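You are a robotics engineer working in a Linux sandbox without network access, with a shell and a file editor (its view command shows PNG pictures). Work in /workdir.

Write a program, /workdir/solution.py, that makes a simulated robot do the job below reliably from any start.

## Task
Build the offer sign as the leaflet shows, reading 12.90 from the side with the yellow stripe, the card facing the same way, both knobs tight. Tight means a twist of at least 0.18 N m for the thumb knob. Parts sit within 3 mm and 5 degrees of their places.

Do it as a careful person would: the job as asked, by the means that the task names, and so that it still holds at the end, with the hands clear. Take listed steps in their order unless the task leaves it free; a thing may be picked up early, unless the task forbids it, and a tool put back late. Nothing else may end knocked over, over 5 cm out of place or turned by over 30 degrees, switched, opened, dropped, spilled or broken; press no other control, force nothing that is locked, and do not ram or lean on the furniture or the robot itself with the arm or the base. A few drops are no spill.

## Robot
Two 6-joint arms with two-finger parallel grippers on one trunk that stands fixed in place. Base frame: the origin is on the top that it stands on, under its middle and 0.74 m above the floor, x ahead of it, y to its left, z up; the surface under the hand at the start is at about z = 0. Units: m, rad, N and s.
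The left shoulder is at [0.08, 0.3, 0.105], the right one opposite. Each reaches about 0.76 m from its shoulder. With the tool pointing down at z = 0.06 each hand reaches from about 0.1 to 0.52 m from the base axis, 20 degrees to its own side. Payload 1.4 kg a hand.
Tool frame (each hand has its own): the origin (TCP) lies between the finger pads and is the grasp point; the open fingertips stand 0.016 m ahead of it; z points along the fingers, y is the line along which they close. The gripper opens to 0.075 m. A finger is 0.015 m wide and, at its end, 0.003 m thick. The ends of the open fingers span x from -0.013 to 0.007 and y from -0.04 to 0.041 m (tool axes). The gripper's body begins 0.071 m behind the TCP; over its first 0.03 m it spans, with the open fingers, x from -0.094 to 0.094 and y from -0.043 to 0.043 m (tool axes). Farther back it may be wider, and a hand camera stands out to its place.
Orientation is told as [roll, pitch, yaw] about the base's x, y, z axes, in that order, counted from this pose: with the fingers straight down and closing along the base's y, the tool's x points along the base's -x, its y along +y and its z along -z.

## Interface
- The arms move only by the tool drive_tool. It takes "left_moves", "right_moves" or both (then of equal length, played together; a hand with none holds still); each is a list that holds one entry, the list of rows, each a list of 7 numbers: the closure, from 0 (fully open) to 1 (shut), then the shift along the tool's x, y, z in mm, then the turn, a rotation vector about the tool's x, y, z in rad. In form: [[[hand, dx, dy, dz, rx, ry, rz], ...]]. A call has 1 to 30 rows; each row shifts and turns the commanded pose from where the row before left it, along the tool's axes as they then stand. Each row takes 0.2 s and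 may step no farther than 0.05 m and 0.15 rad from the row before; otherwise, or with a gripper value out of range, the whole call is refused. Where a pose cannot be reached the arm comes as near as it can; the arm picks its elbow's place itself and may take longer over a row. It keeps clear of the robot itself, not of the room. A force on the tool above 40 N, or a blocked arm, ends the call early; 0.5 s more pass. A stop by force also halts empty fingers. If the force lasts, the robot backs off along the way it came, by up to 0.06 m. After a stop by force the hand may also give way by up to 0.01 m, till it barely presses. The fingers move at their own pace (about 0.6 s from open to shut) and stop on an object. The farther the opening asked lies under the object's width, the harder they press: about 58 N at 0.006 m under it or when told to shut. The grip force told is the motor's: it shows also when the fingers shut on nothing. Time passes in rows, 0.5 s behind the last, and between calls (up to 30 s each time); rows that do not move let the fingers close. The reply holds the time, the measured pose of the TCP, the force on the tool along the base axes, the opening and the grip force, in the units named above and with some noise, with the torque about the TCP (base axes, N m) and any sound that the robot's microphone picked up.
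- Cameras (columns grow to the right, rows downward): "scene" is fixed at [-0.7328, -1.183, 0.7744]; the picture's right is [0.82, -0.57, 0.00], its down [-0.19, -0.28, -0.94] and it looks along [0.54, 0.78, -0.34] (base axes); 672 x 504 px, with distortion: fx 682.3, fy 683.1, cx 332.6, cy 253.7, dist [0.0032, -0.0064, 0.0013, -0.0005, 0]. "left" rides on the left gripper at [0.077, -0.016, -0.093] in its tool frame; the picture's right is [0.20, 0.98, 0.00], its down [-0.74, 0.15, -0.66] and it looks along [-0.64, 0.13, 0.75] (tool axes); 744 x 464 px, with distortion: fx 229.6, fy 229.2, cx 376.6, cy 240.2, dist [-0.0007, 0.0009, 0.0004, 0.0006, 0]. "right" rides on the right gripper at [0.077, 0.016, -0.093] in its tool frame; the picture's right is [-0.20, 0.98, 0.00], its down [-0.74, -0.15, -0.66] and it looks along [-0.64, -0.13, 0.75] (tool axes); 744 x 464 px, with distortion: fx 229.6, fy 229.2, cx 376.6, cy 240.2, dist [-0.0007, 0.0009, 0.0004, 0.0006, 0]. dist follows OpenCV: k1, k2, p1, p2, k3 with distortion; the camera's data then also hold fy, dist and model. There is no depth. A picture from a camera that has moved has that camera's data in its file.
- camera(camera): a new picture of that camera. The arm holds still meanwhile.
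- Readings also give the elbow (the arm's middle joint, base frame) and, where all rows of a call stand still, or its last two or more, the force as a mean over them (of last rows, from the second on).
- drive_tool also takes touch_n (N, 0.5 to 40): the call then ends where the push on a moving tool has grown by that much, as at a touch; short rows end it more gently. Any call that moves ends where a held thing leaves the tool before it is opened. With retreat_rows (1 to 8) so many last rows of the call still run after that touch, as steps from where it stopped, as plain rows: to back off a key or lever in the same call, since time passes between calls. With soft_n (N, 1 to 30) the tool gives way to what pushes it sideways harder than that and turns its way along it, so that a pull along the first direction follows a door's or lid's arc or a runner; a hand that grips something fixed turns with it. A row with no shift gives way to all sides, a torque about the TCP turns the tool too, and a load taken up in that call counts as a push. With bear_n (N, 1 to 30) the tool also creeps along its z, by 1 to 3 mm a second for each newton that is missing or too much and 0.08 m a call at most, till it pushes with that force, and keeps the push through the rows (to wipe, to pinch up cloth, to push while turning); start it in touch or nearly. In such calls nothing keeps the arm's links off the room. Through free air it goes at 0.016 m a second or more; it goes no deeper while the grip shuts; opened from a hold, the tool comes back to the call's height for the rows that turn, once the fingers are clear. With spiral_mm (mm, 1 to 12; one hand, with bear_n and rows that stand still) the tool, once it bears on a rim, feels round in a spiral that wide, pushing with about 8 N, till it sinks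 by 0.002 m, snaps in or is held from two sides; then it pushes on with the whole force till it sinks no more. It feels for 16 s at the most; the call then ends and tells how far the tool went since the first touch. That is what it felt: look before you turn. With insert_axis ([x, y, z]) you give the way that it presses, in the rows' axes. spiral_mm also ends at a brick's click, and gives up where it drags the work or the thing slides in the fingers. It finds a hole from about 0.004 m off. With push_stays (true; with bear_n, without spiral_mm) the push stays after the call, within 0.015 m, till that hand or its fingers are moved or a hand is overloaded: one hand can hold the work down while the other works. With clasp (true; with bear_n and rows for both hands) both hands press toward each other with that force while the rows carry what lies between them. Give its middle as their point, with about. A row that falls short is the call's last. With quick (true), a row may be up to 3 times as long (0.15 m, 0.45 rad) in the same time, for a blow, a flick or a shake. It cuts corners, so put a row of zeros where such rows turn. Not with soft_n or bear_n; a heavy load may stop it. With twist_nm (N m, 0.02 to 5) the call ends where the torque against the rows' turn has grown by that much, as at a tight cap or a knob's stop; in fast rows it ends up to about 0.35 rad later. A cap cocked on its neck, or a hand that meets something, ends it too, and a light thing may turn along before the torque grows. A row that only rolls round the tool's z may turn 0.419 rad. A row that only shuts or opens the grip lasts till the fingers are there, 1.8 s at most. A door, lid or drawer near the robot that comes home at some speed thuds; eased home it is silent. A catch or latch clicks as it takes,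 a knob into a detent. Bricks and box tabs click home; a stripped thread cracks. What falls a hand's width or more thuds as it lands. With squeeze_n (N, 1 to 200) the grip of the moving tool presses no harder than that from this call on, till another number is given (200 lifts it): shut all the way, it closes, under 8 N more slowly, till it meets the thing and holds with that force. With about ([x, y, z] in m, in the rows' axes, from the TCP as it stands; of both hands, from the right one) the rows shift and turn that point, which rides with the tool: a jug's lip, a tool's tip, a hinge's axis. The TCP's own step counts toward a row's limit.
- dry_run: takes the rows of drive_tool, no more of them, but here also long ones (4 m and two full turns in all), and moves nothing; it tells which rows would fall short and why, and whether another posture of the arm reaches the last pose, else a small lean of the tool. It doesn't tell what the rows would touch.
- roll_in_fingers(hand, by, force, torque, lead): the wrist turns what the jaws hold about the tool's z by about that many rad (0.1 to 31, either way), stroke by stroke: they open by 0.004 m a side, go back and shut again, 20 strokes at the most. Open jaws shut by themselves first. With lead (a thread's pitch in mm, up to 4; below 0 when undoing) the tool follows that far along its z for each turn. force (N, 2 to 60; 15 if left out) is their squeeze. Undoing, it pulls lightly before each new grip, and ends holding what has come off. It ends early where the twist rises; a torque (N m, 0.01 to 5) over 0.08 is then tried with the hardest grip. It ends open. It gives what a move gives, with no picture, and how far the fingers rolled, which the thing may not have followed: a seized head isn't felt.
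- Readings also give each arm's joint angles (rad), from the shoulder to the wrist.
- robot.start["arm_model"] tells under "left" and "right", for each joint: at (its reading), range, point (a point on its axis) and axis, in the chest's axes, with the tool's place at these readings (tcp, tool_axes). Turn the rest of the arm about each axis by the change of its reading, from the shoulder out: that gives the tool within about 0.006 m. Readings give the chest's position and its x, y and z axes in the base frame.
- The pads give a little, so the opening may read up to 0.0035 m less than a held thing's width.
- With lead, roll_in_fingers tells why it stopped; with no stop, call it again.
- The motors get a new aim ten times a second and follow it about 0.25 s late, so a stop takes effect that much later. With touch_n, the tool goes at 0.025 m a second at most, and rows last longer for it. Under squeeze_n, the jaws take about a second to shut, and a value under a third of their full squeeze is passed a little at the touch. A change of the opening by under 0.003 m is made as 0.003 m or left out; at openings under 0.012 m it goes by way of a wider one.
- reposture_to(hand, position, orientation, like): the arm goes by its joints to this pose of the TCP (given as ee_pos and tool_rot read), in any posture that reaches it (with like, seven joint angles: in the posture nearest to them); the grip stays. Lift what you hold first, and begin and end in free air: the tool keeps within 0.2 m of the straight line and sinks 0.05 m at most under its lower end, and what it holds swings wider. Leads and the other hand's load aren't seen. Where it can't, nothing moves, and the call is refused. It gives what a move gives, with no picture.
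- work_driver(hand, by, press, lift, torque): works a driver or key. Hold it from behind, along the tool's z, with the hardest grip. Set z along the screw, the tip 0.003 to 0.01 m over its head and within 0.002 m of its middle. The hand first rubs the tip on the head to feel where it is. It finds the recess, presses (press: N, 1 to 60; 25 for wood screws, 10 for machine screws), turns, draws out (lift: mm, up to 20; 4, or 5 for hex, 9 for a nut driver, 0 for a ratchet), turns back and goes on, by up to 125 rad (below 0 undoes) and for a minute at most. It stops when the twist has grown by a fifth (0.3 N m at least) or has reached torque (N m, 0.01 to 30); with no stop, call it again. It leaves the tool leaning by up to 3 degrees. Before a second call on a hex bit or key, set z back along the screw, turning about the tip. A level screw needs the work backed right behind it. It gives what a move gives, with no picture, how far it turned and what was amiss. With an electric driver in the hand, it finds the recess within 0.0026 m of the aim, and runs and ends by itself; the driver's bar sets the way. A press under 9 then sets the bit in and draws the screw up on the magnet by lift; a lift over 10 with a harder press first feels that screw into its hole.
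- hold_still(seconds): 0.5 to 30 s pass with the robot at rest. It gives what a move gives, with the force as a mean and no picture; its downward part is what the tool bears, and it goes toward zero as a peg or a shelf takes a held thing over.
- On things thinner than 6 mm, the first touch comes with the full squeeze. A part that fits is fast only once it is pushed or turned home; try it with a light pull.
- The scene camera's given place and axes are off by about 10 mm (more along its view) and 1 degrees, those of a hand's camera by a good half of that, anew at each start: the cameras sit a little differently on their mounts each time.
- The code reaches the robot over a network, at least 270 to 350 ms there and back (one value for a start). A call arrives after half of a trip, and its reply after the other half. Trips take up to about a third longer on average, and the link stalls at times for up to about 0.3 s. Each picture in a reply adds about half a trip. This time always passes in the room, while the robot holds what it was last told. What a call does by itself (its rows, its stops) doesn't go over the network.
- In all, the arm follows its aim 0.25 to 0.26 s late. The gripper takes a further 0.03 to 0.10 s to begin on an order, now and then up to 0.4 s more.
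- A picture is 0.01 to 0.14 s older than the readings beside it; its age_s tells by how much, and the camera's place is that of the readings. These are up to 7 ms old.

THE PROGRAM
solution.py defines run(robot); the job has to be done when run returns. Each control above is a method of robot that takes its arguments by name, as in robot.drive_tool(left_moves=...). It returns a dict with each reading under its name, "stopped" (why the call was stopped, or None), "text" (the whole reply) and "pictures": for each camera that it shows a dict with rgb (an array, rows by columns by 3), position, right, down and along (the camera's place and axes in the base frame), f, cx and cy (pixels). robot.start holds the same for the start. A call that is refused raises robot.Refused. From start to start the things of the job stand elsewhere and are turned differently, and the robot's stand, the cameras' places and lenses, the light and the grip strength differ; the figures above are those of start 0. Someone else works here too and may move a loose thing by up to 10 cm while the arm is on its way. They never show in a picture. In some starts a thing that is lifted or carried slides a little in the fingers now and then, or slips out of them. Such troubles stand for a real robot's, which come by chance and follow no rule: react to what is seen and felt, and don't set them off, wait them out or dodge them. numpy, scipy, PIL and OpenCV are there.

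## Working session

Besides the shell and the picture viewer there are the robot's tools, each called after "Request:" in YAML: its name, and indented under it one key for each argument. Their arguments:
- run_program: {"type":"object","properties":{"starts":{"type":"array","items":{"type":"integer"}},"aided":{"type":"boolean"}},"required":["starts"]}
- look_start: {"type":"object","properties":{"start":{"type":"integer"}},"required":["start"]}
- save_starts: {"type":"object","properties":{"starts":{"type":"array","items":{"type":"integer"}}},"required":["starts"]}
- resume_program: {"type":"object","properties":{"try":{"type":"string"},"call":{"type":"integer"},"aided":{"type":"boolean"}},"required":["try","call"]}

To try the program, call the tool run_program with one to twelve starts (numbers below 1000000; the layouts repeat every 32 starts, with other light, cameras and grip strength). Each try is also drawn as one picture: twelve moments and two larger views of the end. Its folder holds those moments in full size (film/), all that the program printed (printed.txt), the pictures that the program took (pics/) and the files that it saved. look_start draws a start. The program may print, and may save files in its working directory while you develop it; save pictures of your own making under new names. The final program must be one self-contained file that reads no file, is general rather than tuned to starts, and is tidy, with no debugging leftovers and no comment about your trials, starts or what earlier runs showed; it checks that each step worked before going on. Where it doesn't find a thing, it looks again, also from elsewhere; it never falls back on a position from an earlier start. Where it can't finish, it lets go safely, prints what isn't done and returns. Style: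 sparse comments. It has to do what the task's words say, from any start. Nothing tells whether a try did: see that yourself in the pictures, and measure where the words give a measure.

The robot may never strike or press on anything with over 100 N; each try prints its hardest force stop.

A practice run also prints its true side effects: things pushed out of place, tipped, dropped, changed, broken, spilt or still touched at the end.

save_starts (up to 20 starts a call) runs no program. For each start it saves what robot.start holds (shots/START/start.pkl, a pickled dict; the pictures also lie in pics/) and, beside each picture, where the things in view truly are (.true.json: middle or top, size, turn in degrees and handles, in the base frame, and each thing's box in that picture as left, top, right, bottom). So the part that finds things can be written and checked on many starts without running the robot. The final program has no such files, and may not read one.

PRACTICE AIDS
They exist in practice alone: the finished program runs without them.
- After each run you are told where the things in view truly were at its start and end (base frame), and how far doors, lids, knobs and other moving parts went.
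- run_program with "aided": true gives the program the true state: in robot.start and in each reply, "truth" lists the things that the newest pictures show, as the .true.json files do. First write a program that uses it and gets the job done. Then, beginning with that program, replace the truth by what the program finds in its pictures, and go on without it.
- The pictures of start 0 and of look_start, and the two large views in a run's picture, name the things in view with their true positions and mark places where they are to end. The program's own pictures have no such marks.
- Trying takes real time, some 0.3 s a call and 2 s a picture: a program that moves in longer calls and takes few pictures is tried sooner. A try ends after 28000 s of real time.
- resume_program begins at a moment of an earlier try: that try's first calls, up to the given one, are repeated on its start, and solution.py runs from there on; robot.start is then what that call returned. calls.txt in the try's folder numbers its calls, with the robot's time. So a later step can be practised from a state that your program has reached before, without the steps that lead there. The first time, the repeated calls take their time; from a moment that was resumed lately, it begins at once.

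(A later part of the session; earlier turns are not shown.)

Request:
run_program:
  starts: [1,2,3,5,8,10,12,13,14,15,16,17]
  aided: true

```text
start 1: the program ran to its end; ended at 1818 s after 837 calls; force stops 0; side effects: none; picture: runs/032_start1/film.png
truly, at the start (base frame, m): tile rail middle [0.493, 0.174, 0.007], turned 86.0 degrees; card rail middle [0.317, 0.245, 0.01], turned -54.0 degrees; top rail middle [0.435, 0.208, 0.006], turned -86.0 degrees; sign post middle [0.425, -0.038, 0.091], turned -87.0 degrees; sign post middle [0.429, -0.098, 0.091], turned -87.0 degrees; offer card middle [0.471, -0.066, 0.043], turned -87.0 degrees; figure one tile middle [0.267, -0.393, 0.025], turned -148.0 degrees; figure two tile middle [0.353, -0.216, 0.025], turned -6.0 degrees; decimal point tile middle [0.239, -0.23, 0.025], turned -120.0 degrees; figure nine tile middle [0.425, -0.326, 0.025], turned -134.0 degrees; figure zero tile middle [0.395, -0.381, 0.025], turned 13.0 degrees; thumb knob middle [0.154, 0.312, 0.01], turned -22.0 degrees; thumb knob middle [0.083, 0.077, 0.01], turned 121.0 degrees; figure three tile middle [0.315, -0.4, 0.025], turned -86.0 degrees; figure six tile middle [0.235, -0.33, 0.025], turned -92.0 degrees; offer sign leaflet middle [0.618, -0.289, 0.133], turned -88.0 degrees
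truly, at the end (base frame, m): tile rail middle [0.132, 0.08, 0.007], turned 79.0 degrees; card rail middle [0.039, -0.112, 0.01], turned -158.0 degrees; top rail middle [0.43, 0.209, 0.006], turned -92.0 degrees; sign post middle [0.425, -0.038, 0.091], turned -87.0 degrees; sign post middle [0.429, -0.098, 0.091], turned -87.0 degrees; offer card middle [0.471, -0.066, 0.043], turned -87.0 degrees; figure one tile middle [0.267, -0.393, 0.025], turned -148.0 degrees; figure two tile middle [0.353, -0.216, 0.025], turned -6.0 degrees; decimal point tile middle [0.234, -0.229, 0.025], turned -138.0 degrees; figure nine tile middle [0.259, 0.208, 0.025], turned -40.0 degrees; figure zero tile middle [0.395, -0.381, 0.025], turned 13.0 degrees; thumb knob middle [0.215, -0.249, 0.01], turned 40.0 degrees; thumb knob middle [0.083, 0.077, 0.01], turned 121.0 degrees; figure three tile middle [0.315, -0.4, 0.025], turned -86.0 degrees; figure six tile middle [0.235, -0.331, 0.025], turned -92.0 degrees; lane divider middle [0.27, -0.699, 0.026], turned -92.0 degrees
ok tile rail 0; ok card rail 0; ok tile 9 0; FAILED knob RuntimeError('dev time limit')
cpu 205

start 2: the program ran to its end; ended at 1811 s after 713 calls; force stops 0; side effects: none; picture: runs/032_start2/film.png
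truly, at the start (base frame, m): tile rail middle [0.295, 0.691, 0.007], turned -102.0 degrees; card rail middle [0.365, 0.658, 0.01], turned -93.0 degrees; top rail middle [0.569, 0.515, 0.006], turned 91.0 degrees; sign post middle [0.373, 0.361, 0.091], turned -79.0 degrees; sign post middle [0.384, 0.302, 0.091], turned -79.0 degrees; offer card middle [0.422, 0.34, 0.043], turned -79.0 degrees; figure one tile middle [0.111, 0.118, 0.025], turned 41.0 degrees; figure two tile middle [0.269, 0.176, 0.025], turned -81.0 degrees; decimal point tile middle [0.336, 0.171, 0.025], turned -129.0 degrees; figure nine tile middle [0.238, 0.12, 0.025], turned 6.0 degrees; figure zero tile middle [0.356, 0.091, 0.025], turned -36.0 degrees; thumb knob middle [0.12, 0.425, 0.01], turned 102.0 degrees; thumb knob middle [0.199, 0.657, 0.01], turned 163.0 degrees; violet price fence middle [0.38, -0.315, 0.026], turned -90.0 degrees; aloe price fence middle [0.42, -0.315, 0.026], turned -90.0 degrees; peach price fence middle [0.46, -0.315, 0.026], turned -90.0 degrees
truly, at the end (base frame, m): tile rail middle [0.295, 0.691, 0.007], turned -102.0 degrees; card rail middle [0.32, 0.104, 0.012], turned 124.0 degrees; top rail middle [0.569, 0.515, 0.006], turned 91.0 degrees; sign post middle [0.373, 0.361, 0.091], turned -79.0 degrees; sign post middle [0.384, 0.302, 0.091], turned -79.0 degrees; offer card middle [0.422, 0.34, 0.043], turned -79.0 degrees; decimal point tile middle [0.336, 0.171, 0.025], turned -129.0 degrees; figure zero tile middle [0.357, 0.091, 0.025], turned -37.0 degrees; thumb knob middle [0.12, 0.425, 0.01], turned 102.0 degrees; thumb knob middle [0.15, -0.021, 0.014], turned -163.0 degrees; lane divider middle [0.27, -0.393, 0.026], turned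 -91.0 degrees; back stop middle [0.38, -0.425, 0.048], turned -90.0 degrees; sign base middle [0.25, 0.35, 0.018], turned -90.0 degrees; lane divider middle [0.27, -0.346, 0.026], turned -89.0 degrees; back stop middle [0.42, -0.425, 0.048], turned -90.0 degrees; lane divider middle [0.27, -0.299, 0.026], turned -92.0 degrees
FAILED card rail Failure('the card rail is nowhere to be seen')
FAILED knob RuntimeError('dev time limit')
cpu 249

start 3: the program ran to its end; ended at 1813 s after 746 calls; force stops 0; side effects: none; picture: runs/032_start3/film.png
truly, at the start (base frame, m): tile rail middle [0.268, 0.278, 0.007], turned -75.0 degrees; card rail middle [0.539, 0.199, 0.01], turned 96.0 degrees; top rail middle [0.447, 0.23, 0.006], turned -89.0 degrees; sign post middle [0.346, -0.096, 0.091], turned -90.0 degrees; offer card middle [0.39, -0.066, 0.043], turned -90.0 degrees; figure one tile middle [0.358, -0.338, 0.025], turned 155.0 degrees; figure two tile middle [0.345, -0.221, 0.025], turned 46.0 degrees; decimal point tile middle [0.248, -0.215, 0.025], turned 107.0 degrees; figure nine tile middle [0.156, -0.058, 0.025], turned -154.0 degrees; figure zero tile middle [0.158, -0.355, 0.025], turned -30.0 degrees; thumb knob middle [0.346, 0.162, 0.01], turned -123.0 degrees; thumb knob middle [0.135, 0.084, 0.01], turned -125.0 degrees; figure three tile middle [0.315, -0.4, 0.025], turned -86.0 degrees; figure six tile middle [0.235, -0.33, 0.025], turned -92.0 degrees; offer sign leaflet middle [0.596, -0.219, 0.133], turned -93.0 degrees; post holder middle [0.366, -0.066, 0.012], turned -90.0 degrees
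truly, at the end (base frame, m): tile rail middle [0.268, 0.278, 0.007], turned -75.0 degrees; card rail middle [0.539, 0.199, 0.01], turned 96.0 degrees; top rail middle [0.447, 0.23, 0.006], turned -89.0 degrees; sign post middle [0.346, -0.036, 0.091], turned -90.0 degrees; sign post middle [0.346, -0.096, 0.091], turned -90.0 degrees; offer card middle [0.39, -0.066, 0.043], turned -90.0 degrees; figure one tile middle [0.358, -0.338, 0.025], turned 155.0 degrees; figure two tile middle [0.345, -0.221, 0.025], turned 46.0 degrees; decimal point tile middle [0.248, -0.215, 0.025], turned 107.0 degrees; figure nine tile middle [0.156, -0.058, 0.025], turned -154.0 degrees; figure zero tile middle [0.158, -0.355, 0.025], turned -30.0 degrees; thumb knob middle [0.346, 0.162, 0.01], turned -123.0 degrees; thumb knob middle [0.487, 0.013, 0.01], turned 109.0 degrees; figure three tile middle [0.315, -0.4, 0.025], turned -86.0 degrees; figure six tile middle [0.235, -0.33, 0.025], turned -92.0 degrees; lane divider middle [0.27, -0.699, 0.026], turned -92.0 degrees
FAILED knob RuntimeError('dev time limit')
cpu 117

start 5: the program ran to its end; ended at 1361 s after 527 calls; force stops 0; side effects: none; picture: runs/032_start5/film.png
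truly, at the start (base frame, m): tile rail middle [0.249, 0.413, 0.007], turned -98.0 degrees; card rail middle [0.364, 0.359, 0.01], turned -93.0 degrees; top rail middle [0.539, 0.287, 0.006], turned 92.0 degrees; sign post middle [0.425, 0.181, 0.091], turned -87.0 degrees; sign post middle [0.428, 0.122, 0.091], turned -87.0 degrees; offer card middle [0.47, 0.154, 0.043], turned -87.0 degrees; figure one tile middle [0.417, -0.077, 0.025], turned -86.0 degrees; figure two tile middle [0.346, -0.096, 0.025], turned -159.0 degrees; decimal point tile middle [0.362, -0.189, 0.025], turned 140.0 degrees; figure nine tile middle [0.239, -0.304, 0.025], turned 149.0 degrees; figure zero tile middle [0.259, -0.115, 0.025], turned 91.0 degrees; thumb knob middle [0.475, 0.39, 0.01], turned -116.0 degrees; thumb knob middle [0.425, 0.384, 0.01], turned -93.0 degrees; figure three tile middle [0.315, -0.25, 0.025], turned -86.0 degrees; post holder middle [0.446, 0.153, 0.012], turned -87.0 degrees; figure six tile middle [0.235, -0.18, 0.025], turned -92.0 degrees
truly, at the end (base frame, m): tile rail middle [0.449, 0.326, 0.024], turned 1.0 degrees; card rail middle [0.364, 0.359, 0.01], turned -93.0 degrees; top rail middle [0.031, -0.109, 0.006], turned 19.0 degrees; sign post middle [0.425, 0.085, 0.03], turned 123.0 degrees; sign post middle [0.428, 0.121, 0.091], turned -87.0 degrees; offer card middle [0.471, 0.154, 0.043], turned -87.0 degrees; figure one tile middle [0.451, -0.092, 0.007], turned -128.0 degrees; figure two tile middle [0.346, -0.096, 0.025], turned -159.0 degrees; decimal point tile middle [0.362, -0.189, 0.025], turned 140.0 degrees; figure nine tile middle [0.239, -0.304, 0.025], turned 149.0 degrees; figure zero tile middle [0.101, 0.153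, 0.025], turned 19.0 degrees; thumb knob middle [0.519, 0.408, 0.01], turned -15.0 degrees; thumb knob middle [0.527, 0.354, 0.014], turned 170.0 degrees; lane divider middle [0.27, -0.549, 0.026], turned -92.0 degrees; lane divider middle [0.27, -0.596, 0.026], turned -89.0 degrees; lane divider middle [0.27, -0.643, 0.026], turned -91.0 degrees
ok tile 0 180; FAILED post Failure('the post is nowhere to be seen')
ok top rail 0; FAILED tile rail Failure('the tile rail is nowhere to be seen')
cpu 216

start 8: the program ran to its end; ended at 1820 s after 698 calls; force stops 0; side effects: none; picture: runs/032_start8/film.png
truly, at the start (base frame, m): tile rail middle [0.272, 0.263, 0.007], turned -93.0 degrees; card rail middle [0.347, 0.169, 0.01], turned -85.0 degrees; top rail middle [0.438, 0.156, 0.006], turned 107.0 degrees; sign post middle [0.311, -0.062, 0.091], turned -84.0 degrees; sign post middle [0.317, -0.122, 0.091], turned -84.0 degrees; offer card middle [0.358, -0.087, 0.043], turned -84.0 degrees; figure one tile middle [0.268, -0.344, 0.025], turned -1.0 degrees; figure two tile middle [0.169, -0.421, 0.025], turned -117.0 degrees; decimal point tile middle [0.43, -0.155, 0.025], turned -135.0 degrees; figure nine tile middle [0.25, -0.282, 0.025], turned -3.0 degrees; figure zero tile middle [0.376, -0.275, 0.025], turned 56.0 degrees; thumb knob middle [0.126, 0.114, 0.01], turned 169.0 degrees; thumb knob middle [0.207, 0.196, 0.01], turned -17.0 degrees; offer sign leaflet middle [0.578, -0.256, 0.133], turned -90.0 degrees; figure three tile middle [0.265, -0.4, 0.025], turned -86.0 degrees; figure six tile middle [0.185, -0.33, 0.025], turned -92.0 degrees
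truly, at the end (base frame, m): 
FAILED knob RuntimeError('dev time limit')
cpu 140

start 10: the program ran to its end; ended at 1587 s after 621 calls; force stops 0; side effects: none; picture: runs/032_start10/film.png
truly, at the start (base frame, m): tile rail middle [0.536, 0.098, 0.007], turned 72.0 degrees; card rail middle [0.42, 0.257, 0.01], turned 84.0 degrees; top rail middle [0.221, 0.139, 0.006], turned -25.0 degrees; sign post middle [0.345, -0.052, 0.091], turned -86.0 degrees; sign post middle [0.349, -0.112, 0.091], turned -86.0 degrees; offer card middle [0.391, -0.079, 0.043], turned -86.0 degrees; figure one tile middle [0.277, -0.35, 0.025], turned 127.0 degrees; figure two tile middle [0.362, -0.332, 0.025], turned -91.0 degrees; decimal point tile middle [0.432, -0.364, 0.025], turned -5.0 degrees; figure nine tile middle [0.359, -0.437, 0.025], turned -145.0 degrees; figure zero tile middle [0.149, -0.51, 0.025], turned -53.0 degrees; thumb knob middle [0.549, -0.146, 0.01], turned -78.0 degrees; thumb knob middle [0.351, 0.234, 0.01], turned 161.0 degrees; sign base middle [0.25, -0.15, 0.018], turned -90.0 degrees; figure six tile middle [0.235, -0.43, 0.025], turned -92.0 degrees; post holder middle [0.367, -0.081, 0.012], turned -86.0 degrees
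truly, at the end (base frame, m): tile rail middle [0.536, 0.098, 0.007], turned 72.0 degrees; card rail middle [0.07, -0.109, 0.012], turned -164.0 degrees; top rail middle [0.221, 0.139, 0.006], turned -25.0 degrees; sign post middle [0.338, -0.202, 0.015], turned -179.0 degrees; sign post middle [0.349, -0.112, 0.091], turned -85.0 degrees; offer card middle [0.391, -0.079, 0.043], turned -86.0 degrees; figure one tile middle [0.277, -0.35, 0.025], turned 127.0 degrees; figure two tile middle [0.362, -0.332, 0.025], turned -91.0 degrees; decimal point tile middle [0.432, -0.364, 0.025], turned -5.0 degrees; figure nine tile middle [0.359, -0.437, 0.025], turned -145.0 degrees; figure zero tile middle [0.149, -0.51, 0.025], turned -53.0 degrees; thumb knob middle [0.549, -0.146, 0.01], turned -78.0 degrees; thumb knob middle [0.057, 0.126, 0.01], turned -75.0 degrees; figure six tile middle [0.235, -0.43, 0.025], turned -92.0 degrees; figure three tile middle [0.315, -0.5, 0.025], turned -86.0 degrees
FAILED post Failure('the post is nowhere to be seen')
FAILED card rail Failure('the card rail is nowhere to be seen')
FAILED knob Failure('the knob could not be fitted')
cpu 193

start 12: the program ran to its end; ended at 1331 s after 520 calls; force stops 0; side effects: none; picture: runs/032_start12/film.png
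truly, at the start (base frame, m): tile rail middle [0.312, 0.319, 0.007], turned -92.0 degrees; card rail middle [0.385, 0.253, 0.01], turned -84.0 degrees; top rail middle [0.484, 0.209, 0.006], turned 70.0 degrees; sign post middle [0.368, -0.047, 0.091], turned -81.0 degrees; sign post middle [0.378, -0.106, 0.091], turned -81.0 degrees; offer card middle [0.416, -0.069, 0.043], turned -81.0 degrees; figure one tile middle [0.199, -0.381, 0.025], turned -120.0 degrees; figure two tile middle [0.301, -0.325, 0.025], turned 130.0 degrees; decimal point tile middle [0.272, -0.409, 0.025], turned -103.0 degrees; figure nine tile middle [0.147, -0.198, 0.025], turned -103.0 degrees; figure zero tile middle [0.161, -0.075, 0.025], turned -60.0 degrees; thumb knob middle [0.131, 0.038, 0.01], turned -127.0 degrees; figure three tile middle [0.315, -0.4, 0.025], turned -86.0 degrees; figure six tile middle [0.235, -0.33, 0.025], turned -92.0 degrees; offer sign leaflet middle [0.631, -0.296, 0.133], turned -90.0 degrees; post holder middle [0.393, -0.073, 0.012], turned -81.0 degrees
truly, at the end (base frame, m): tile rail middle [0.312, 0.319, 0.007], turned -92.0 degrees; card rail middle [0.246, 0.116, 0.022], turned -44.0 degrees; top rail middle [0.484, 0.209, 0.006], turned 70.0 degrees; sign post middle [0.361, -0.036, 0.03], turned -24.0 degrees; sign post middle [0.378, -0.106, 0.091], turned -81.0 degrees; offer card middle [0.419, -0.069, 0.043], turned -81.0 degrees; figure one tile middle [0.199, -0.381, 0.025], turned -120.0 degrees; figure two tile middle [0.301, -0.325, 0.025], turned 130.0 degrees; decimal point tile middle [0.34, 0.17, 0.025], turned 139.0 degrees; figure nine tile middle [0.147, -0.198, 0.025], turned -103.0 degrees; figure zero tile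 middle [0.161, -0.075, 0.025], turned -60.0 degrees; thumb knob middle [0.131, 0.038, 0.01], turned -127.0 degrees; thumb knob middle [0.23, 0.22, 0.01], turned -84.0 degrees; figure three tile middle [0.315, -0.4, 0.025], turned -86.0 degrees; figure six tile middle [0.235, -0.33, 0.025], turned -92.0 degrees; lane divider middle [0.27, -0.699, 0.026], turned -92.0 degrees
FAILED post Failure('the post is nowhere to be seen')
FAILED card rail Failure('the card rail is nowhere to be seen')
ok tile . 0; cpu 208

start 13: the program ran to its end; ended at 1822 s after 709 calls; force stops 0; side effects: none; picture: runs/032_start13/film.png
truly, at the start (base frame, m): tile rail middle [0.282, 0.266, 0.007], turned -90.0 degrees; card rail middle [0.362, 0.219, 0.01], turned -88.0 degrees; top rail middle [0.553, 0.238, 0.006], turned 145.0 degrees; sign post middle [0.415, -0.01, 0.091], turned -90.0 degrees; sign post middle [0.416, -0.07, 0.091], turned -90.0 degrees; offer card middle [0.459, -0.04, 0.043], turned -90.0 degrees; figure one tile middle [0.344, -0.273, 0.025], turned -161.0 degrees; figure two tile middle [0.419, -0.217, 0.025], turned -9.0 degrees; decimal point tile middle [0.392, -0.176, 0.025], turned 149.0 degrees; figure zero tile middle [0.48, -0.242, 0.025], turned -91.0 degrees; thumb knob middle [0.099, 0.119, 0.01], turned 94.0 degrees; thumb knob middle [0.345, -0.052, 0.01], turned 75.0 degrees; figure three tile middle [0.315, -0.4, 0.025], turned -86.0 degrees; figure six tile middle [0.235, -0.33, 0.025], turned -92.0 degrees; offer sign leaflet middle [0.619, -0.209, 0.133], turned -89.0 degrees; post holder middle [0.435, -0.04, 0.012], turned -90.0 degrees
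truly, at the end (base frame, m): tile rail middle [0.282, 0.266, 0.007], turned -90.0 degrees; card rail middle [0.362, 0.219, 0.01], turned -88.0 degrees; top rail middle [0.553, 0.238, 0.006], turned 145.0 degrees; sign post middle [0.284, -0.186, 0.02], turned 30.0 degrees; sign post middle [0.415, -0.07, 0.091], turned -90.0 degrees; offer card middle [0.459, -0.04, 0.043], turned -90.0 degrees; figure one tile middle [0.344, -0.273, 0.025], turned -161.0 degrees; figure two tile middle [0.419, -0.217, 0.025], turned -9.0 degrees; decimal point tile middle [0.392, -0.176, 0.025], turned 149.0 degrees; figure zero tile middle [0.33, -0.034, 0.007], turned -60.0 degrees; thumb knob middle [0.11, -0.186, 0.011], turned -60.0 degrees; thumb knob middle [0.382, -0.007, 0.014], turned -107.0 degrees; figure three tile middle [0.315, -0.4, 0.025], turned -86.0 degrees; figure six tile middle [0.235, -0.33, 0.025], turned -92.0 degrees; lane divider middle [0.27, -0.699, 0.026], turned -92.0 degrees; lane divider middle [0.27, -0.746, 0.026], turned -89.0 degrees
FAILED tile 0 Failure('the tile 0 is nowhere to be seen')
FAILED post Failure('the post is nowhere to be seen')
FAILED knob RuntimeError('dev time limit')
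cpu 199

start 14: the program ran to its end; ended at 1810 s after 749 calls; force stops 0; side effects: none; picture: runs/032_start14/film.png
truly, at the start (base frame, m): tile rail middle [0.289, 0.394, 0.007], turned -82.0 degrees; card rail middle [0.388, 0.358, 0.01], turned -86.0 degrees; top rail middle [0.486, 0.209, 0.006], turned -79.0 degrees; sign post middle [0.336, 0.073, 0.091], turned -90.0 degrees; sign post middle [0.337, 0.013, 0.091], turned -90.0 degrees; offer card middle [0.38, 0.044, 0.043], turned -90.0 degrees; figure one tile middle [0.426, -0.306, 0.025], turned 6.0 degrees; figure two tile middle [0.408, -0.15, 0.025], turned -24.0 degrees; decimal point tile middle [0.275, -0.201, 0.025], turned 10.0 degrees; figure nine tile middle [0.429, -0.052, 0.025], turned 55.0 degrees; figure zero tile middle [0.256, -0.344, 0.025], turned -92.0 degrees; thumb knob middle [0.187, 0.351, 0.01], turned 96.0 degrees; thumb knob middle [0.074, 0.113, 0.01], turned 42.0 degrees; figure three tile middle [0.315, -0.3, 0.025], turned -86.0 degrees; figure six tile middle [0.235, -0.23, 0.025], turned -92.0 degrees; offer sign leaflet middle [0.58, -0.203, 0.133], turned -95.0 degrees
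truly, at the end (base frame, m): tile rail middle [0.289, 0.394, 0.007], turned -82.0 degrees; card rail middle [0.123, 0.072, 0.01], turned 70.0 degrees; top rail middle [0.488, 0.211, 0.006], turned -78.0 degrees; sign post middle [0.31, -0.039, 0.029], turned 39.0 degrees; sign post middle [0.337, 0.014, 0.091], turned -89.0 degrees; offer card middle [0.381, 0.044, 0.043], turned -89.0 degrees; figure one tile middle [0.426, -0.306, 0.025], turned 6.0 degrees; figure two tile middle [0.311, 0.221, 0.025], turned -55.0 degrees; decimal point tile middle [0.275, -0.201, 0.025], turned 10.0 degrees; figure nine tile middle [0.429, -0.052, 0.025], turned 55.0 degrees; figure zero tile middle [0.256, -0.344, 0.025], turned -92.0 degrees; thumb knob middle [0.117, 0.366, 0.01], turned 9.0 degrees; lane divider middle [0.27, -0.599, 0.026], turned -92.0 degrees; lane divider middle [0.27, -0.646, 0.026], turned -89.0 degrees; lane divider middle [0.27, -0.693, 0.026], turned -91.0 degrees; violet price fence middle [0.38, -0.615, 0.026], turned -90.0 degrees
ok tile 2 0; ok card rail 0; FAILED post Failure('the post is nowhere to be seen')
FAILED knob RuntimeError('dev time limit')
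cpu 234

start 15: the program ran to its end; ended at 1420 s after 525 calls; force stops 0; side effects: none; picture: runs/032_start15/film.png
truly, at the start (base frame, m): tile rail middle [0.094, 0.492, 0.007], turned -13.0 degrees; card rail middle [0.281, 0.364, 0.01], turned -4.0 degrees; top rail middle [0.513, 0.29, 0.006], turned -86.0 degrees; sign post middle [0.392, 0.196, 0.091], turned -92.0 degrees; sign post middle [0.39, 0.136, 0.091], turned -92.0 degrees; offer card middle [0.435, 0.164, 0.043], turned -92.0 degrees; figure one tile middle [0.309, -0.076, 0.025], turned 98.0 degrees; figure two tile middle [0.407, 0.03, 0.025], turned -26.0 degrees; decimal point tile middle [0.065, -0.077, 0.025], turned -9.0 degrees; figure nine tile middle [0.204, -0.196, 0.025], turned -80.0 degrees; figure zero tile middle [0.359, -0.06, 0.025], turned -87.0 degrees; thumb knob middle [0.391, 0.568, 0.01], turned -5.0 degrees; thumb knob middle [0.286, 0.421, 0.01], turned -66.0 degrees; figure three tile middle [0.315, -0.2, 0.025], turned -86.0 degrees; post holder middle [0.411, 0.165, 0.012], turned -92.0 degrees; sign base middle [0.25, 0.15, 0.018], turned -90.0 degrees
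truly, at the end (base frame, m): 
FAILED post Failure('the post is nowhere to be seen')
ok tile rail 179; FAILED tile 1 OutOfReach('the tile 1 is out of reach')
cpu 224

start 16: the program ran to its end; ended at 1324 s after 500 calls; force stops 0; side effects: none; picture: runs/032_start16/film.png
truly, at the start (base frame, m): tile rail middle [0.138, 0.121, 0.007], turned 94.0 degrees; card rail middle [0.386, 0.269, 0.01], turned -87.0 degrees; top rail middle [0.509, 0.043, 0.006], turned 116.0 degrees; sign post middle [0.359, -0.057, 0.091], turned -87.0 degrees; sign post middle [0.362, -0.117, 0.091], turned -87.0 degrees; offer card middle [0.405, -0.084, 0.043], turned -87.0 degrees; figure one tile middle [0.22, -0.327, 0.025], turned 177.0 degrees; figure two tile middle [0.405, -0.24, 0.025], turned 92.0 degrees; decimal point tile middle [0.364, -0.56, 0.025], turned -24.0 degrees; figure nine tile middle [0.335, -0.6, 0.025], turned 178.0 degrees; figure zero tile middle [0.061, -0.529, 0.025], turned -41.0 degrees; thumb knob middle [0.199, 0.099, 0.01], turned 46.0 degrees; thumb knob middle [0.135, -0.074, 0.01], turned -35.0 degrees; offer sign leaflet middle [0.589, -0.428, 0.133], turned -81.0 degrees; figure six tile middle [0.235, -0.43, 0.025], turned -92.0 degrees; sign base middle [0.25, -0.15, 0.018], turned -90.0 degrees
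truly, at the end (base frame, m): tile rail middle [0.344, 0.047, 0.007], turned -169.0 degrees; card rail middle [0.386, 0.269, 0.01], turned -87.0 degrees; top rail middle [0.421, 0.055, 0.025], turned 97.0 degrees; sign post middle [0.203, -0.051, 0.031], turned -86.0 degrees; sign post middle [0.362, -0.117, 0.091], turned -87.0 degrees; offer card middle [0.405, -0.084, 0.043], turned -87.0 degrees; figure one tile middle [0.22, -0.327, 0.025], turned 177.0 degrees; figure two tile middle [0.405, -0.24, 0.025], turned 92.0 degrees; decimal point tile middle [0.364, -0.56, 0.025], turned -24.0 degrees; figure nine tile middle [0.335, -0.6, 0.025], turned 178.0 degrees; figure zero tile middle [0.061, -0.529, 0.025], turned -41.0 degrees; thumb knob middle [0.124, -0.154, 0.01], turned 151.0 degrees; thumb knob middle [0.135, -0.074, 0.01], turned -35.0 degrees; figure six tile middle [0.235, -0.43, 0.025], turned -92.0 degrees; figure three tile middle [0.315, -0.5, 0.025], turned -86.0 degrees
FAILED post Failure('the post is nowhere to be seen')
FAILED knob Failure('there is no place to set the knob down')
STOP 336 stopped in row 12 (right hand): the force on the tool changed by as much as was asked; the commanded pose now lies on the row's line, as far along as the tool got
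ok tile rail 0; FAILED top rail Failure('the top rail is nowhere to be seen')
cpu 208

start 17: the program ran to its end; ended at 1354 s after 528 calls; force stops 0; side effects: none; picture: runs/032_start17/film.png
truly, at the start (base frame, m): tile rail middle [0.317, 0.201, 0.007], turned -94.0 degrees; card rail middle [0.15, 0.16, 0.01], turned 84.0 degrees; top rail middle [0.493, 0.136, 0.006], turned 100.0 degrees; sign post middle [0.382, -0.115, 0.091], turned -77.0 degrees; sign post middle [0.395, -0.174, 0.091], turned -77.0 degrees; offer card middle [0.431, -0.135, 0.043], turned -77.0 degrees; figure one tile middle [0.035, -0.512, 0.025], turned 4.0 degrees; figure two tile middle [0.181, -0.381, 0.025], turned -23.0 degrees; decimal point tile middle [0.5, -0.329, 0.025], turned -5.0 degrees; figure nine tile middle [0.103, -0.116, 0.025], turned 137.0 degrees; figure zero tile middle [0.365, -0.41, 0.025], turned 75.0 degrees; thumb knob middle [0.39, 0.244, 0.01], turned 20.0 degrees; thumb knob middle [0.524, -0.06, 0.01], turned 94.0 degrees; post holder middle [0.408, -0.14, 0.012], turned -77.0 degrees; offer sign leaflet middle [0.632, -0.327, 0.133], turned -90.0 degrees; figure six tile middle [0.235, -0.43, 0.025], turned -92.0 degrees
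truly, at the end (base frame, m): tile rail middle [0.202, 0.008, 0.007], turned -154.0 degrees; card rail middle [0.15, 0.16, 0.01], turned 84.0 degrees; top rail middle [0.493, 0.136, 0.006], turned 100.0 degrees; sign post middle [0.327, -0.265, 0.008], turned 96.0 degrees; sign post middle [0.395, -0.174, 0.091], turned -78.0 degrees; offer card middle [0.431, -0.135, 0.043], turned -78.0 degrees; figure one tile middle [0.035, -0.512, 0.025], turned 4.0 degrees; figure two tile middle [0.241, 0.108, 0.025], turned -91.0 degrees; decimal point tile middle [0.5, -0.329, 0.025], turned -5.0 degrees; figure nine tile middle [0.102, -0.117, 0.025], turned 143.0 degrees; figure zero tile middle [0.365, -0.41, 0.025], turned 75.0 degrees; thumb knob middle [0.249, 0.028, 0.024], turned -91.0 degrees; figure six tile middle [0.235, -0.43, 0.025], turned -92.0 degrees; figure three tile middle [0.315, -0.5, 0.025], turned -86.0 degrees
ok tile rail 0; FAILED post Failure('the post is nowhere to be seen')
FAILED knob Failure('the knob is nowhere to be seen')
ok tile 2 0; cpu 190
```

```bash
cd /workdir; for s in 1 2 3 5 8 10 12 13 14 15 16 17; do echo "## $s $(stat -c %z runs/032_start$s/calls.txt | cut -c12-16)"; python - $s <<'E'
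import sys,re
L=open(f'runs/032_start{sys.argv[1]}/log.txt').read().split('=====')[1:]
for sec in L:
    ls=sec.split('\n');name=ls[0].strip().rsplit(' ',1)[0]
    d=[l for l in ls if ' DROP ' in l];t=[l for l in ls if l.startswith('TRUE')];f=[l for l in ls if ' found ' in l];u=[l for l in ls if l.startswith('UP')]
    if not d: continue
    print(' ',name,'| drop',re.search(r'bel (\[.*?\])',d[0]).group(1),'|',f[0].split()[0] if f else '',re.sub(r"'[a-z ]*', |\.0",'',t[0][5:]) if t else '','|',(re.search(r'bel (\[.*?\])',f[0]) or [0,'-'])[1] if f else '',u[0] if u else '','| n',len(f),'END' if any(' END ' in l for l in ls) else '')
E
done
```

```text
## 1 11:31
  tile rail | drop [-256.9, 224.2, 92.7] | 175 [([-249, 265, 7], 180)] | [-249.2, 266.2, 6.9] UP [-0. -0. -1.] | n 1 END
  card rail | drop [-279.2, 72.5, 110.5] | 288 [([-272, 62, 10], 0)] | [-273.0, 62.2, 10.1] UP [-0.  0.  1.] | n 1 END
  tile 9 | drop [-94.6, 77.9, 212.5] |   |   | n 0 END
  knob | drop [79.5, -109.8, 112.4] | 486 [([-363, -96, 10], 0), ([-363, -95, 40], 0), ([79, -108, 112], 8), ([70, -135, 10], 180), ([-127, -167, 10], 0)] | [71.8, -133.5, 9.9] UP [ 0.11 -0.05  0.99] | n 2 
## 2 11:28
  card rail | drop [264.5, 57.6, 116.5] | 193 [([246, 70, 12], 90)] | -  | n 1 
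  knob | drop [285.6, 75.6, 97.9] | 248 [([-307, -51, 10], 0), ([-308, -51, 31], 1), ([285, 76, 98], 30), ([-75, -130, 10], 0), ([308, 63, 10], 180)] | [307.9, 62.2, 9.8] UP [-0. -0.  1.] | n 4 
## 3 11:30
  knob | drop [66.7, -133.5, 91.9] | 171 [([-134, -115, 10], 0), ([-133, -115, 31], 1), ([-212, 96, 10], 0), ([67, -133, 92], 4)] | [27.0, -77.7, 9.9] UP [-0.  0. -1.] | n 1 
## 5 11:12
  tile 0 | drop [142.6, 24.4, 108.6] | 149 [([192, 201, 7], 90), ([113, 174, 7], 90)] | [113.3, 174.6, 7.0] UP [-0. -1. -0.] | n 2 END
  post | drop [-25.6, 110.1, 173.2] | 351 [([-81, 175, 91], 0), ([-81, 175, 114], 1), ([-25, 110, 172], 4), ([16, 176, 30], 90), ([-21, 178, 91], 0)] | -  | n 1 
  top rail | drop [-2.7, 268.5, 151.2] | 384 [([21, 257, 12], 90)] | [21.1, 258.0, 12.0] UP [-0.  1. -0.] | n 1 END
  tile rail | drop [-283.2, 157.6, 129.4] | 527 [([-226, 199, 24], 90)] | -  | n 1 
## 8 11:28
  knob | drop [0.9, -53.4, 85.4] | 189 [([-246, 7, 10], 0), ([-247, 6, 35], 1), ([-0, -53, 85], 6), ([-164, -74, 10], 0), ([76, -159, 10], 180)] | [76.9, -157.5, 9.8] UP [ 0. -0.  1.] | n 2 
## 10 11:21
  post | drop [3.3, 0.9, 191.4] | 227 [([-98, 95, 91], 0), ([-95, 95, 118], 0), ([4, 1, 192], 7), ([52, 88, 15], 97), ([-38, 99, 91], 0)] | -  | n 1 
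  card rail | drop [-53.1, -161.8, 65.1] | 319 [([-41, -180, 12], 90)] | -  | n 1 
  knob | drop [-319.0, 140.2, 146.7] | 344 [([-4, 299, 10], 0), ([-384, 101, 10], 0)] | [-384.6, 101.3, 10.1] UP [ 0. -0.  1.] | n 2 
## 12 11:12
  post | drop [29.0, 62.4, 172.6] | 246 [([-3, 118, 91], 0), ([-2, 119, 116], 0), ([29, 63, 174], 1), ([-14, 111, 30], 90), ([56, 128, 91], 0)] | -  | n 1 
  card rail | drop [-173.9, 23.9, 114.2] | 350 [([-166, -4, 22], 85)] | -  | n 1 
  tile . | drop [224.2, 188.6, 168.5] | 416 [([303, 258, 7], 90)] | [303.5, 258.6, 7.0] UP [ 0. -1.  0.] | n 2 END
## 13 11:27
  tile 0 | drop [32.4, 6.1, 118.4] | 234 [([-16, 80, 7], 90)] | -  | n 1 
  post | drop [38.2, 45.9, 179.4] | 254 [([2, 95, 10], 0), ([-169, -151, 10], 0), ([-43, 132, 14], 90)] | [-43.5, 131.7, 13.8] UP [0. 1. 0.] | n 2 
  knob | drop [-189.6, -112.5, 197.7] | 407 [([2, 95, 10], 0), ([-167, -151, 26], 2), ([-189, -115, 196], 22), ([-43, 132, 14], 90)] | [-153.6, -150.4, 10.0] UP [0. 0. 1.] | n 2 
## 14 11:28
  tile 2 | drop [-157.6, 176.4, 129.0] | 161 [([-344, 177, 7], 90)] | [-338.2, 171.7, 7.0] UP [ 0. -1. -0.] | n 2 END
  card rail | drop [56.8, -42.1, 165.4] | 289 [([54, -127, 12], 90)] | [54.1, -128.0, 12.2] UP [-0. -1. -0.] | n 1 END
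  post | drop [0.3, 43.5, 141.1] | 438 [([-24, 86, 91], 0), ([-24, 86, 113], 1), ([0, 43, 140], 14), ([89, 60, 29], 86), ([36, 87, 91], 0)] | -  | n 1 
  knob | drop [-175.4, 174.0, 86.9] | 476 [([-301, -63, 10], 0), ([-300, -65, 37], 0), ([-175, 174, 87], 6), ([-306, 171, 10], 180), ([-63, -176, 10], 0)] | [-306.2, 170.5, 9.7] UP [-0.  0.  1.] | n 3 
## 15 11:14
  post | drop [33.0, 58.7, 158.1] | 246 [([-45, 142, 91], 0), ([-46, 141, 122], 0), ([34, 57, 158], 6), ([126, 99, 8], 92), ([14, 140, 91], 0)] | -  | n 1 
  tile rail | drop [15.6, 198.8, 195.4] | 283 [([33, 217, 12], 90)] | [32.3, 216.0, 12.1] UP [-0. -1. -0.] | n 1 END
  tile 1 | drop [50.5, 58.8, 149.6] | 431 [([128, 225, 25], 30)] | - UP [-1.  0. -0.] | n 3 
## 16 11:13
  post | drop [-78.0, 74.6, 128.1] | 233 [([-92, 109, 91], 1), ([-92, 109, 119], 1), ([-78, 75, 128], 4), ([-99, -47, 31], 109), ([-33, 112, 91], 0)] | -  | n 1 
  knob | drop [-219.2, 121.0, 64.0] | 268 [([-249, -52, 10], 0), ([-248, -51, 37], 0), ([-218, 120, 64], 7), ([-335, 106, 14], 90), ([-76, -115, 10], 0)] | [-334.8, 106.3, 13.8] UP [-0.  1. -0.] | n 1 
  tile rail | drop [-280.5, -47.3, 70.5] | 375 [([-280, -46, 7], 0)] | [-280.3, -45.9, 6.9] UP [-0. -0.  1.] | n 1 END
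  top rail | drop [-201.8, 184.0, 123.4] | 500 [([-205, 171, 25], 29)] | -  | n 1 
## 17 11:13
  tile rail | drop [-286.7, -1.8, 75.0] | 165 [([-280, 13, 7], 0)] | [-280.4, 13.4, 6.9] UP [-0. -0.  1.] | n 1 END
  post | drop [29.4, 36.6, 163.2] | 299 [([-34, 132, 91], 0), ([-34, 132, 116], 1), ([29, 37, 162], 4), ([115, 77, 8], 92), ([24, 145, 91], 0)] | -  | n 1 
  knob | drop [-175.6, 7.4, 74.2] | 407 [([-394, 140, 10], 0), ([-394, 138, 33], 1), ([-177, 8, 73], 13), ([-90, 274, 10], 0), ([-178, -1, 24], 72)] | -  | n 1 
  tile 2 | drop [-18.0, -45.1, 114.7] | 444 [([-73, -136, 7], 90)] | [-73.0, -136.4, 7.0] UP [-0. -1.  0.] | n 1 END
```

```bash
cd /workdir && export OMP_NUM_THREADS=1 && cat > dev/rel.py <<'E'
from off import *
import re
def cases(runs='032'):
    for f in sorted(glob.glob(f'/workdir/runs/{runs}_start*/rel*.pkl'),key=lambda f:[int(x) for x in re.findall(r'\d+',f)]):
        yield '%s/%s'%tuple(re.findall(r'\d+',f)[1:]),f
def case(name,runs='032'):
    s,c=name.split('/');return Upk(open(f'/workdir/runs/{runs}_start{s}/rel{c}.pkl','rb')).load()
E
python - <<'E'
import sys;sys.path.insert(0,'dev')
from rel import *
ims=[]
for n,p in (('15/246',[126,99,8]),('17/299',[115,77,8]),('10/227',[52,88,15]),('5/351',[16,176,30]),('16/233',[-99,-47,31])):
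    j=case(n);P=apply(j.base.T,np.array(p)*MM-[0,0,.018]);print(n,len(j.pictures))
    for pic in j.nearest_views(frame(P),j.pictures,5):
        d=norm(pos(pic.pose())-P);print(round(d,2),end=' ')
        ims.append(crop(pic,P,150,2))
sheet(ims,5)
print([t for t in j.truth if t['name']=='sign post'][-2])
E
```

```text
15/246 22
0.37 0.38 0.38 0.39 0.41 17/299 23
0.33 0.33 0.34 0.38 0.38 10/227 22
0.34 0.37 0.38 0.38 0.38 5/351 22
0.34 0.37 0.37 0.37 0.37 16/233 22
0.32 0.34 0.35 0.36 0.36 {'name': 'sign post', 'centre': [0.203, -0.051, 0.031], 'size': [0.02, 0.02, 0.17], 'yaw': -86.0, 'tilt': 109, 'foot_top_z': [-0.007, 0.068]}
```

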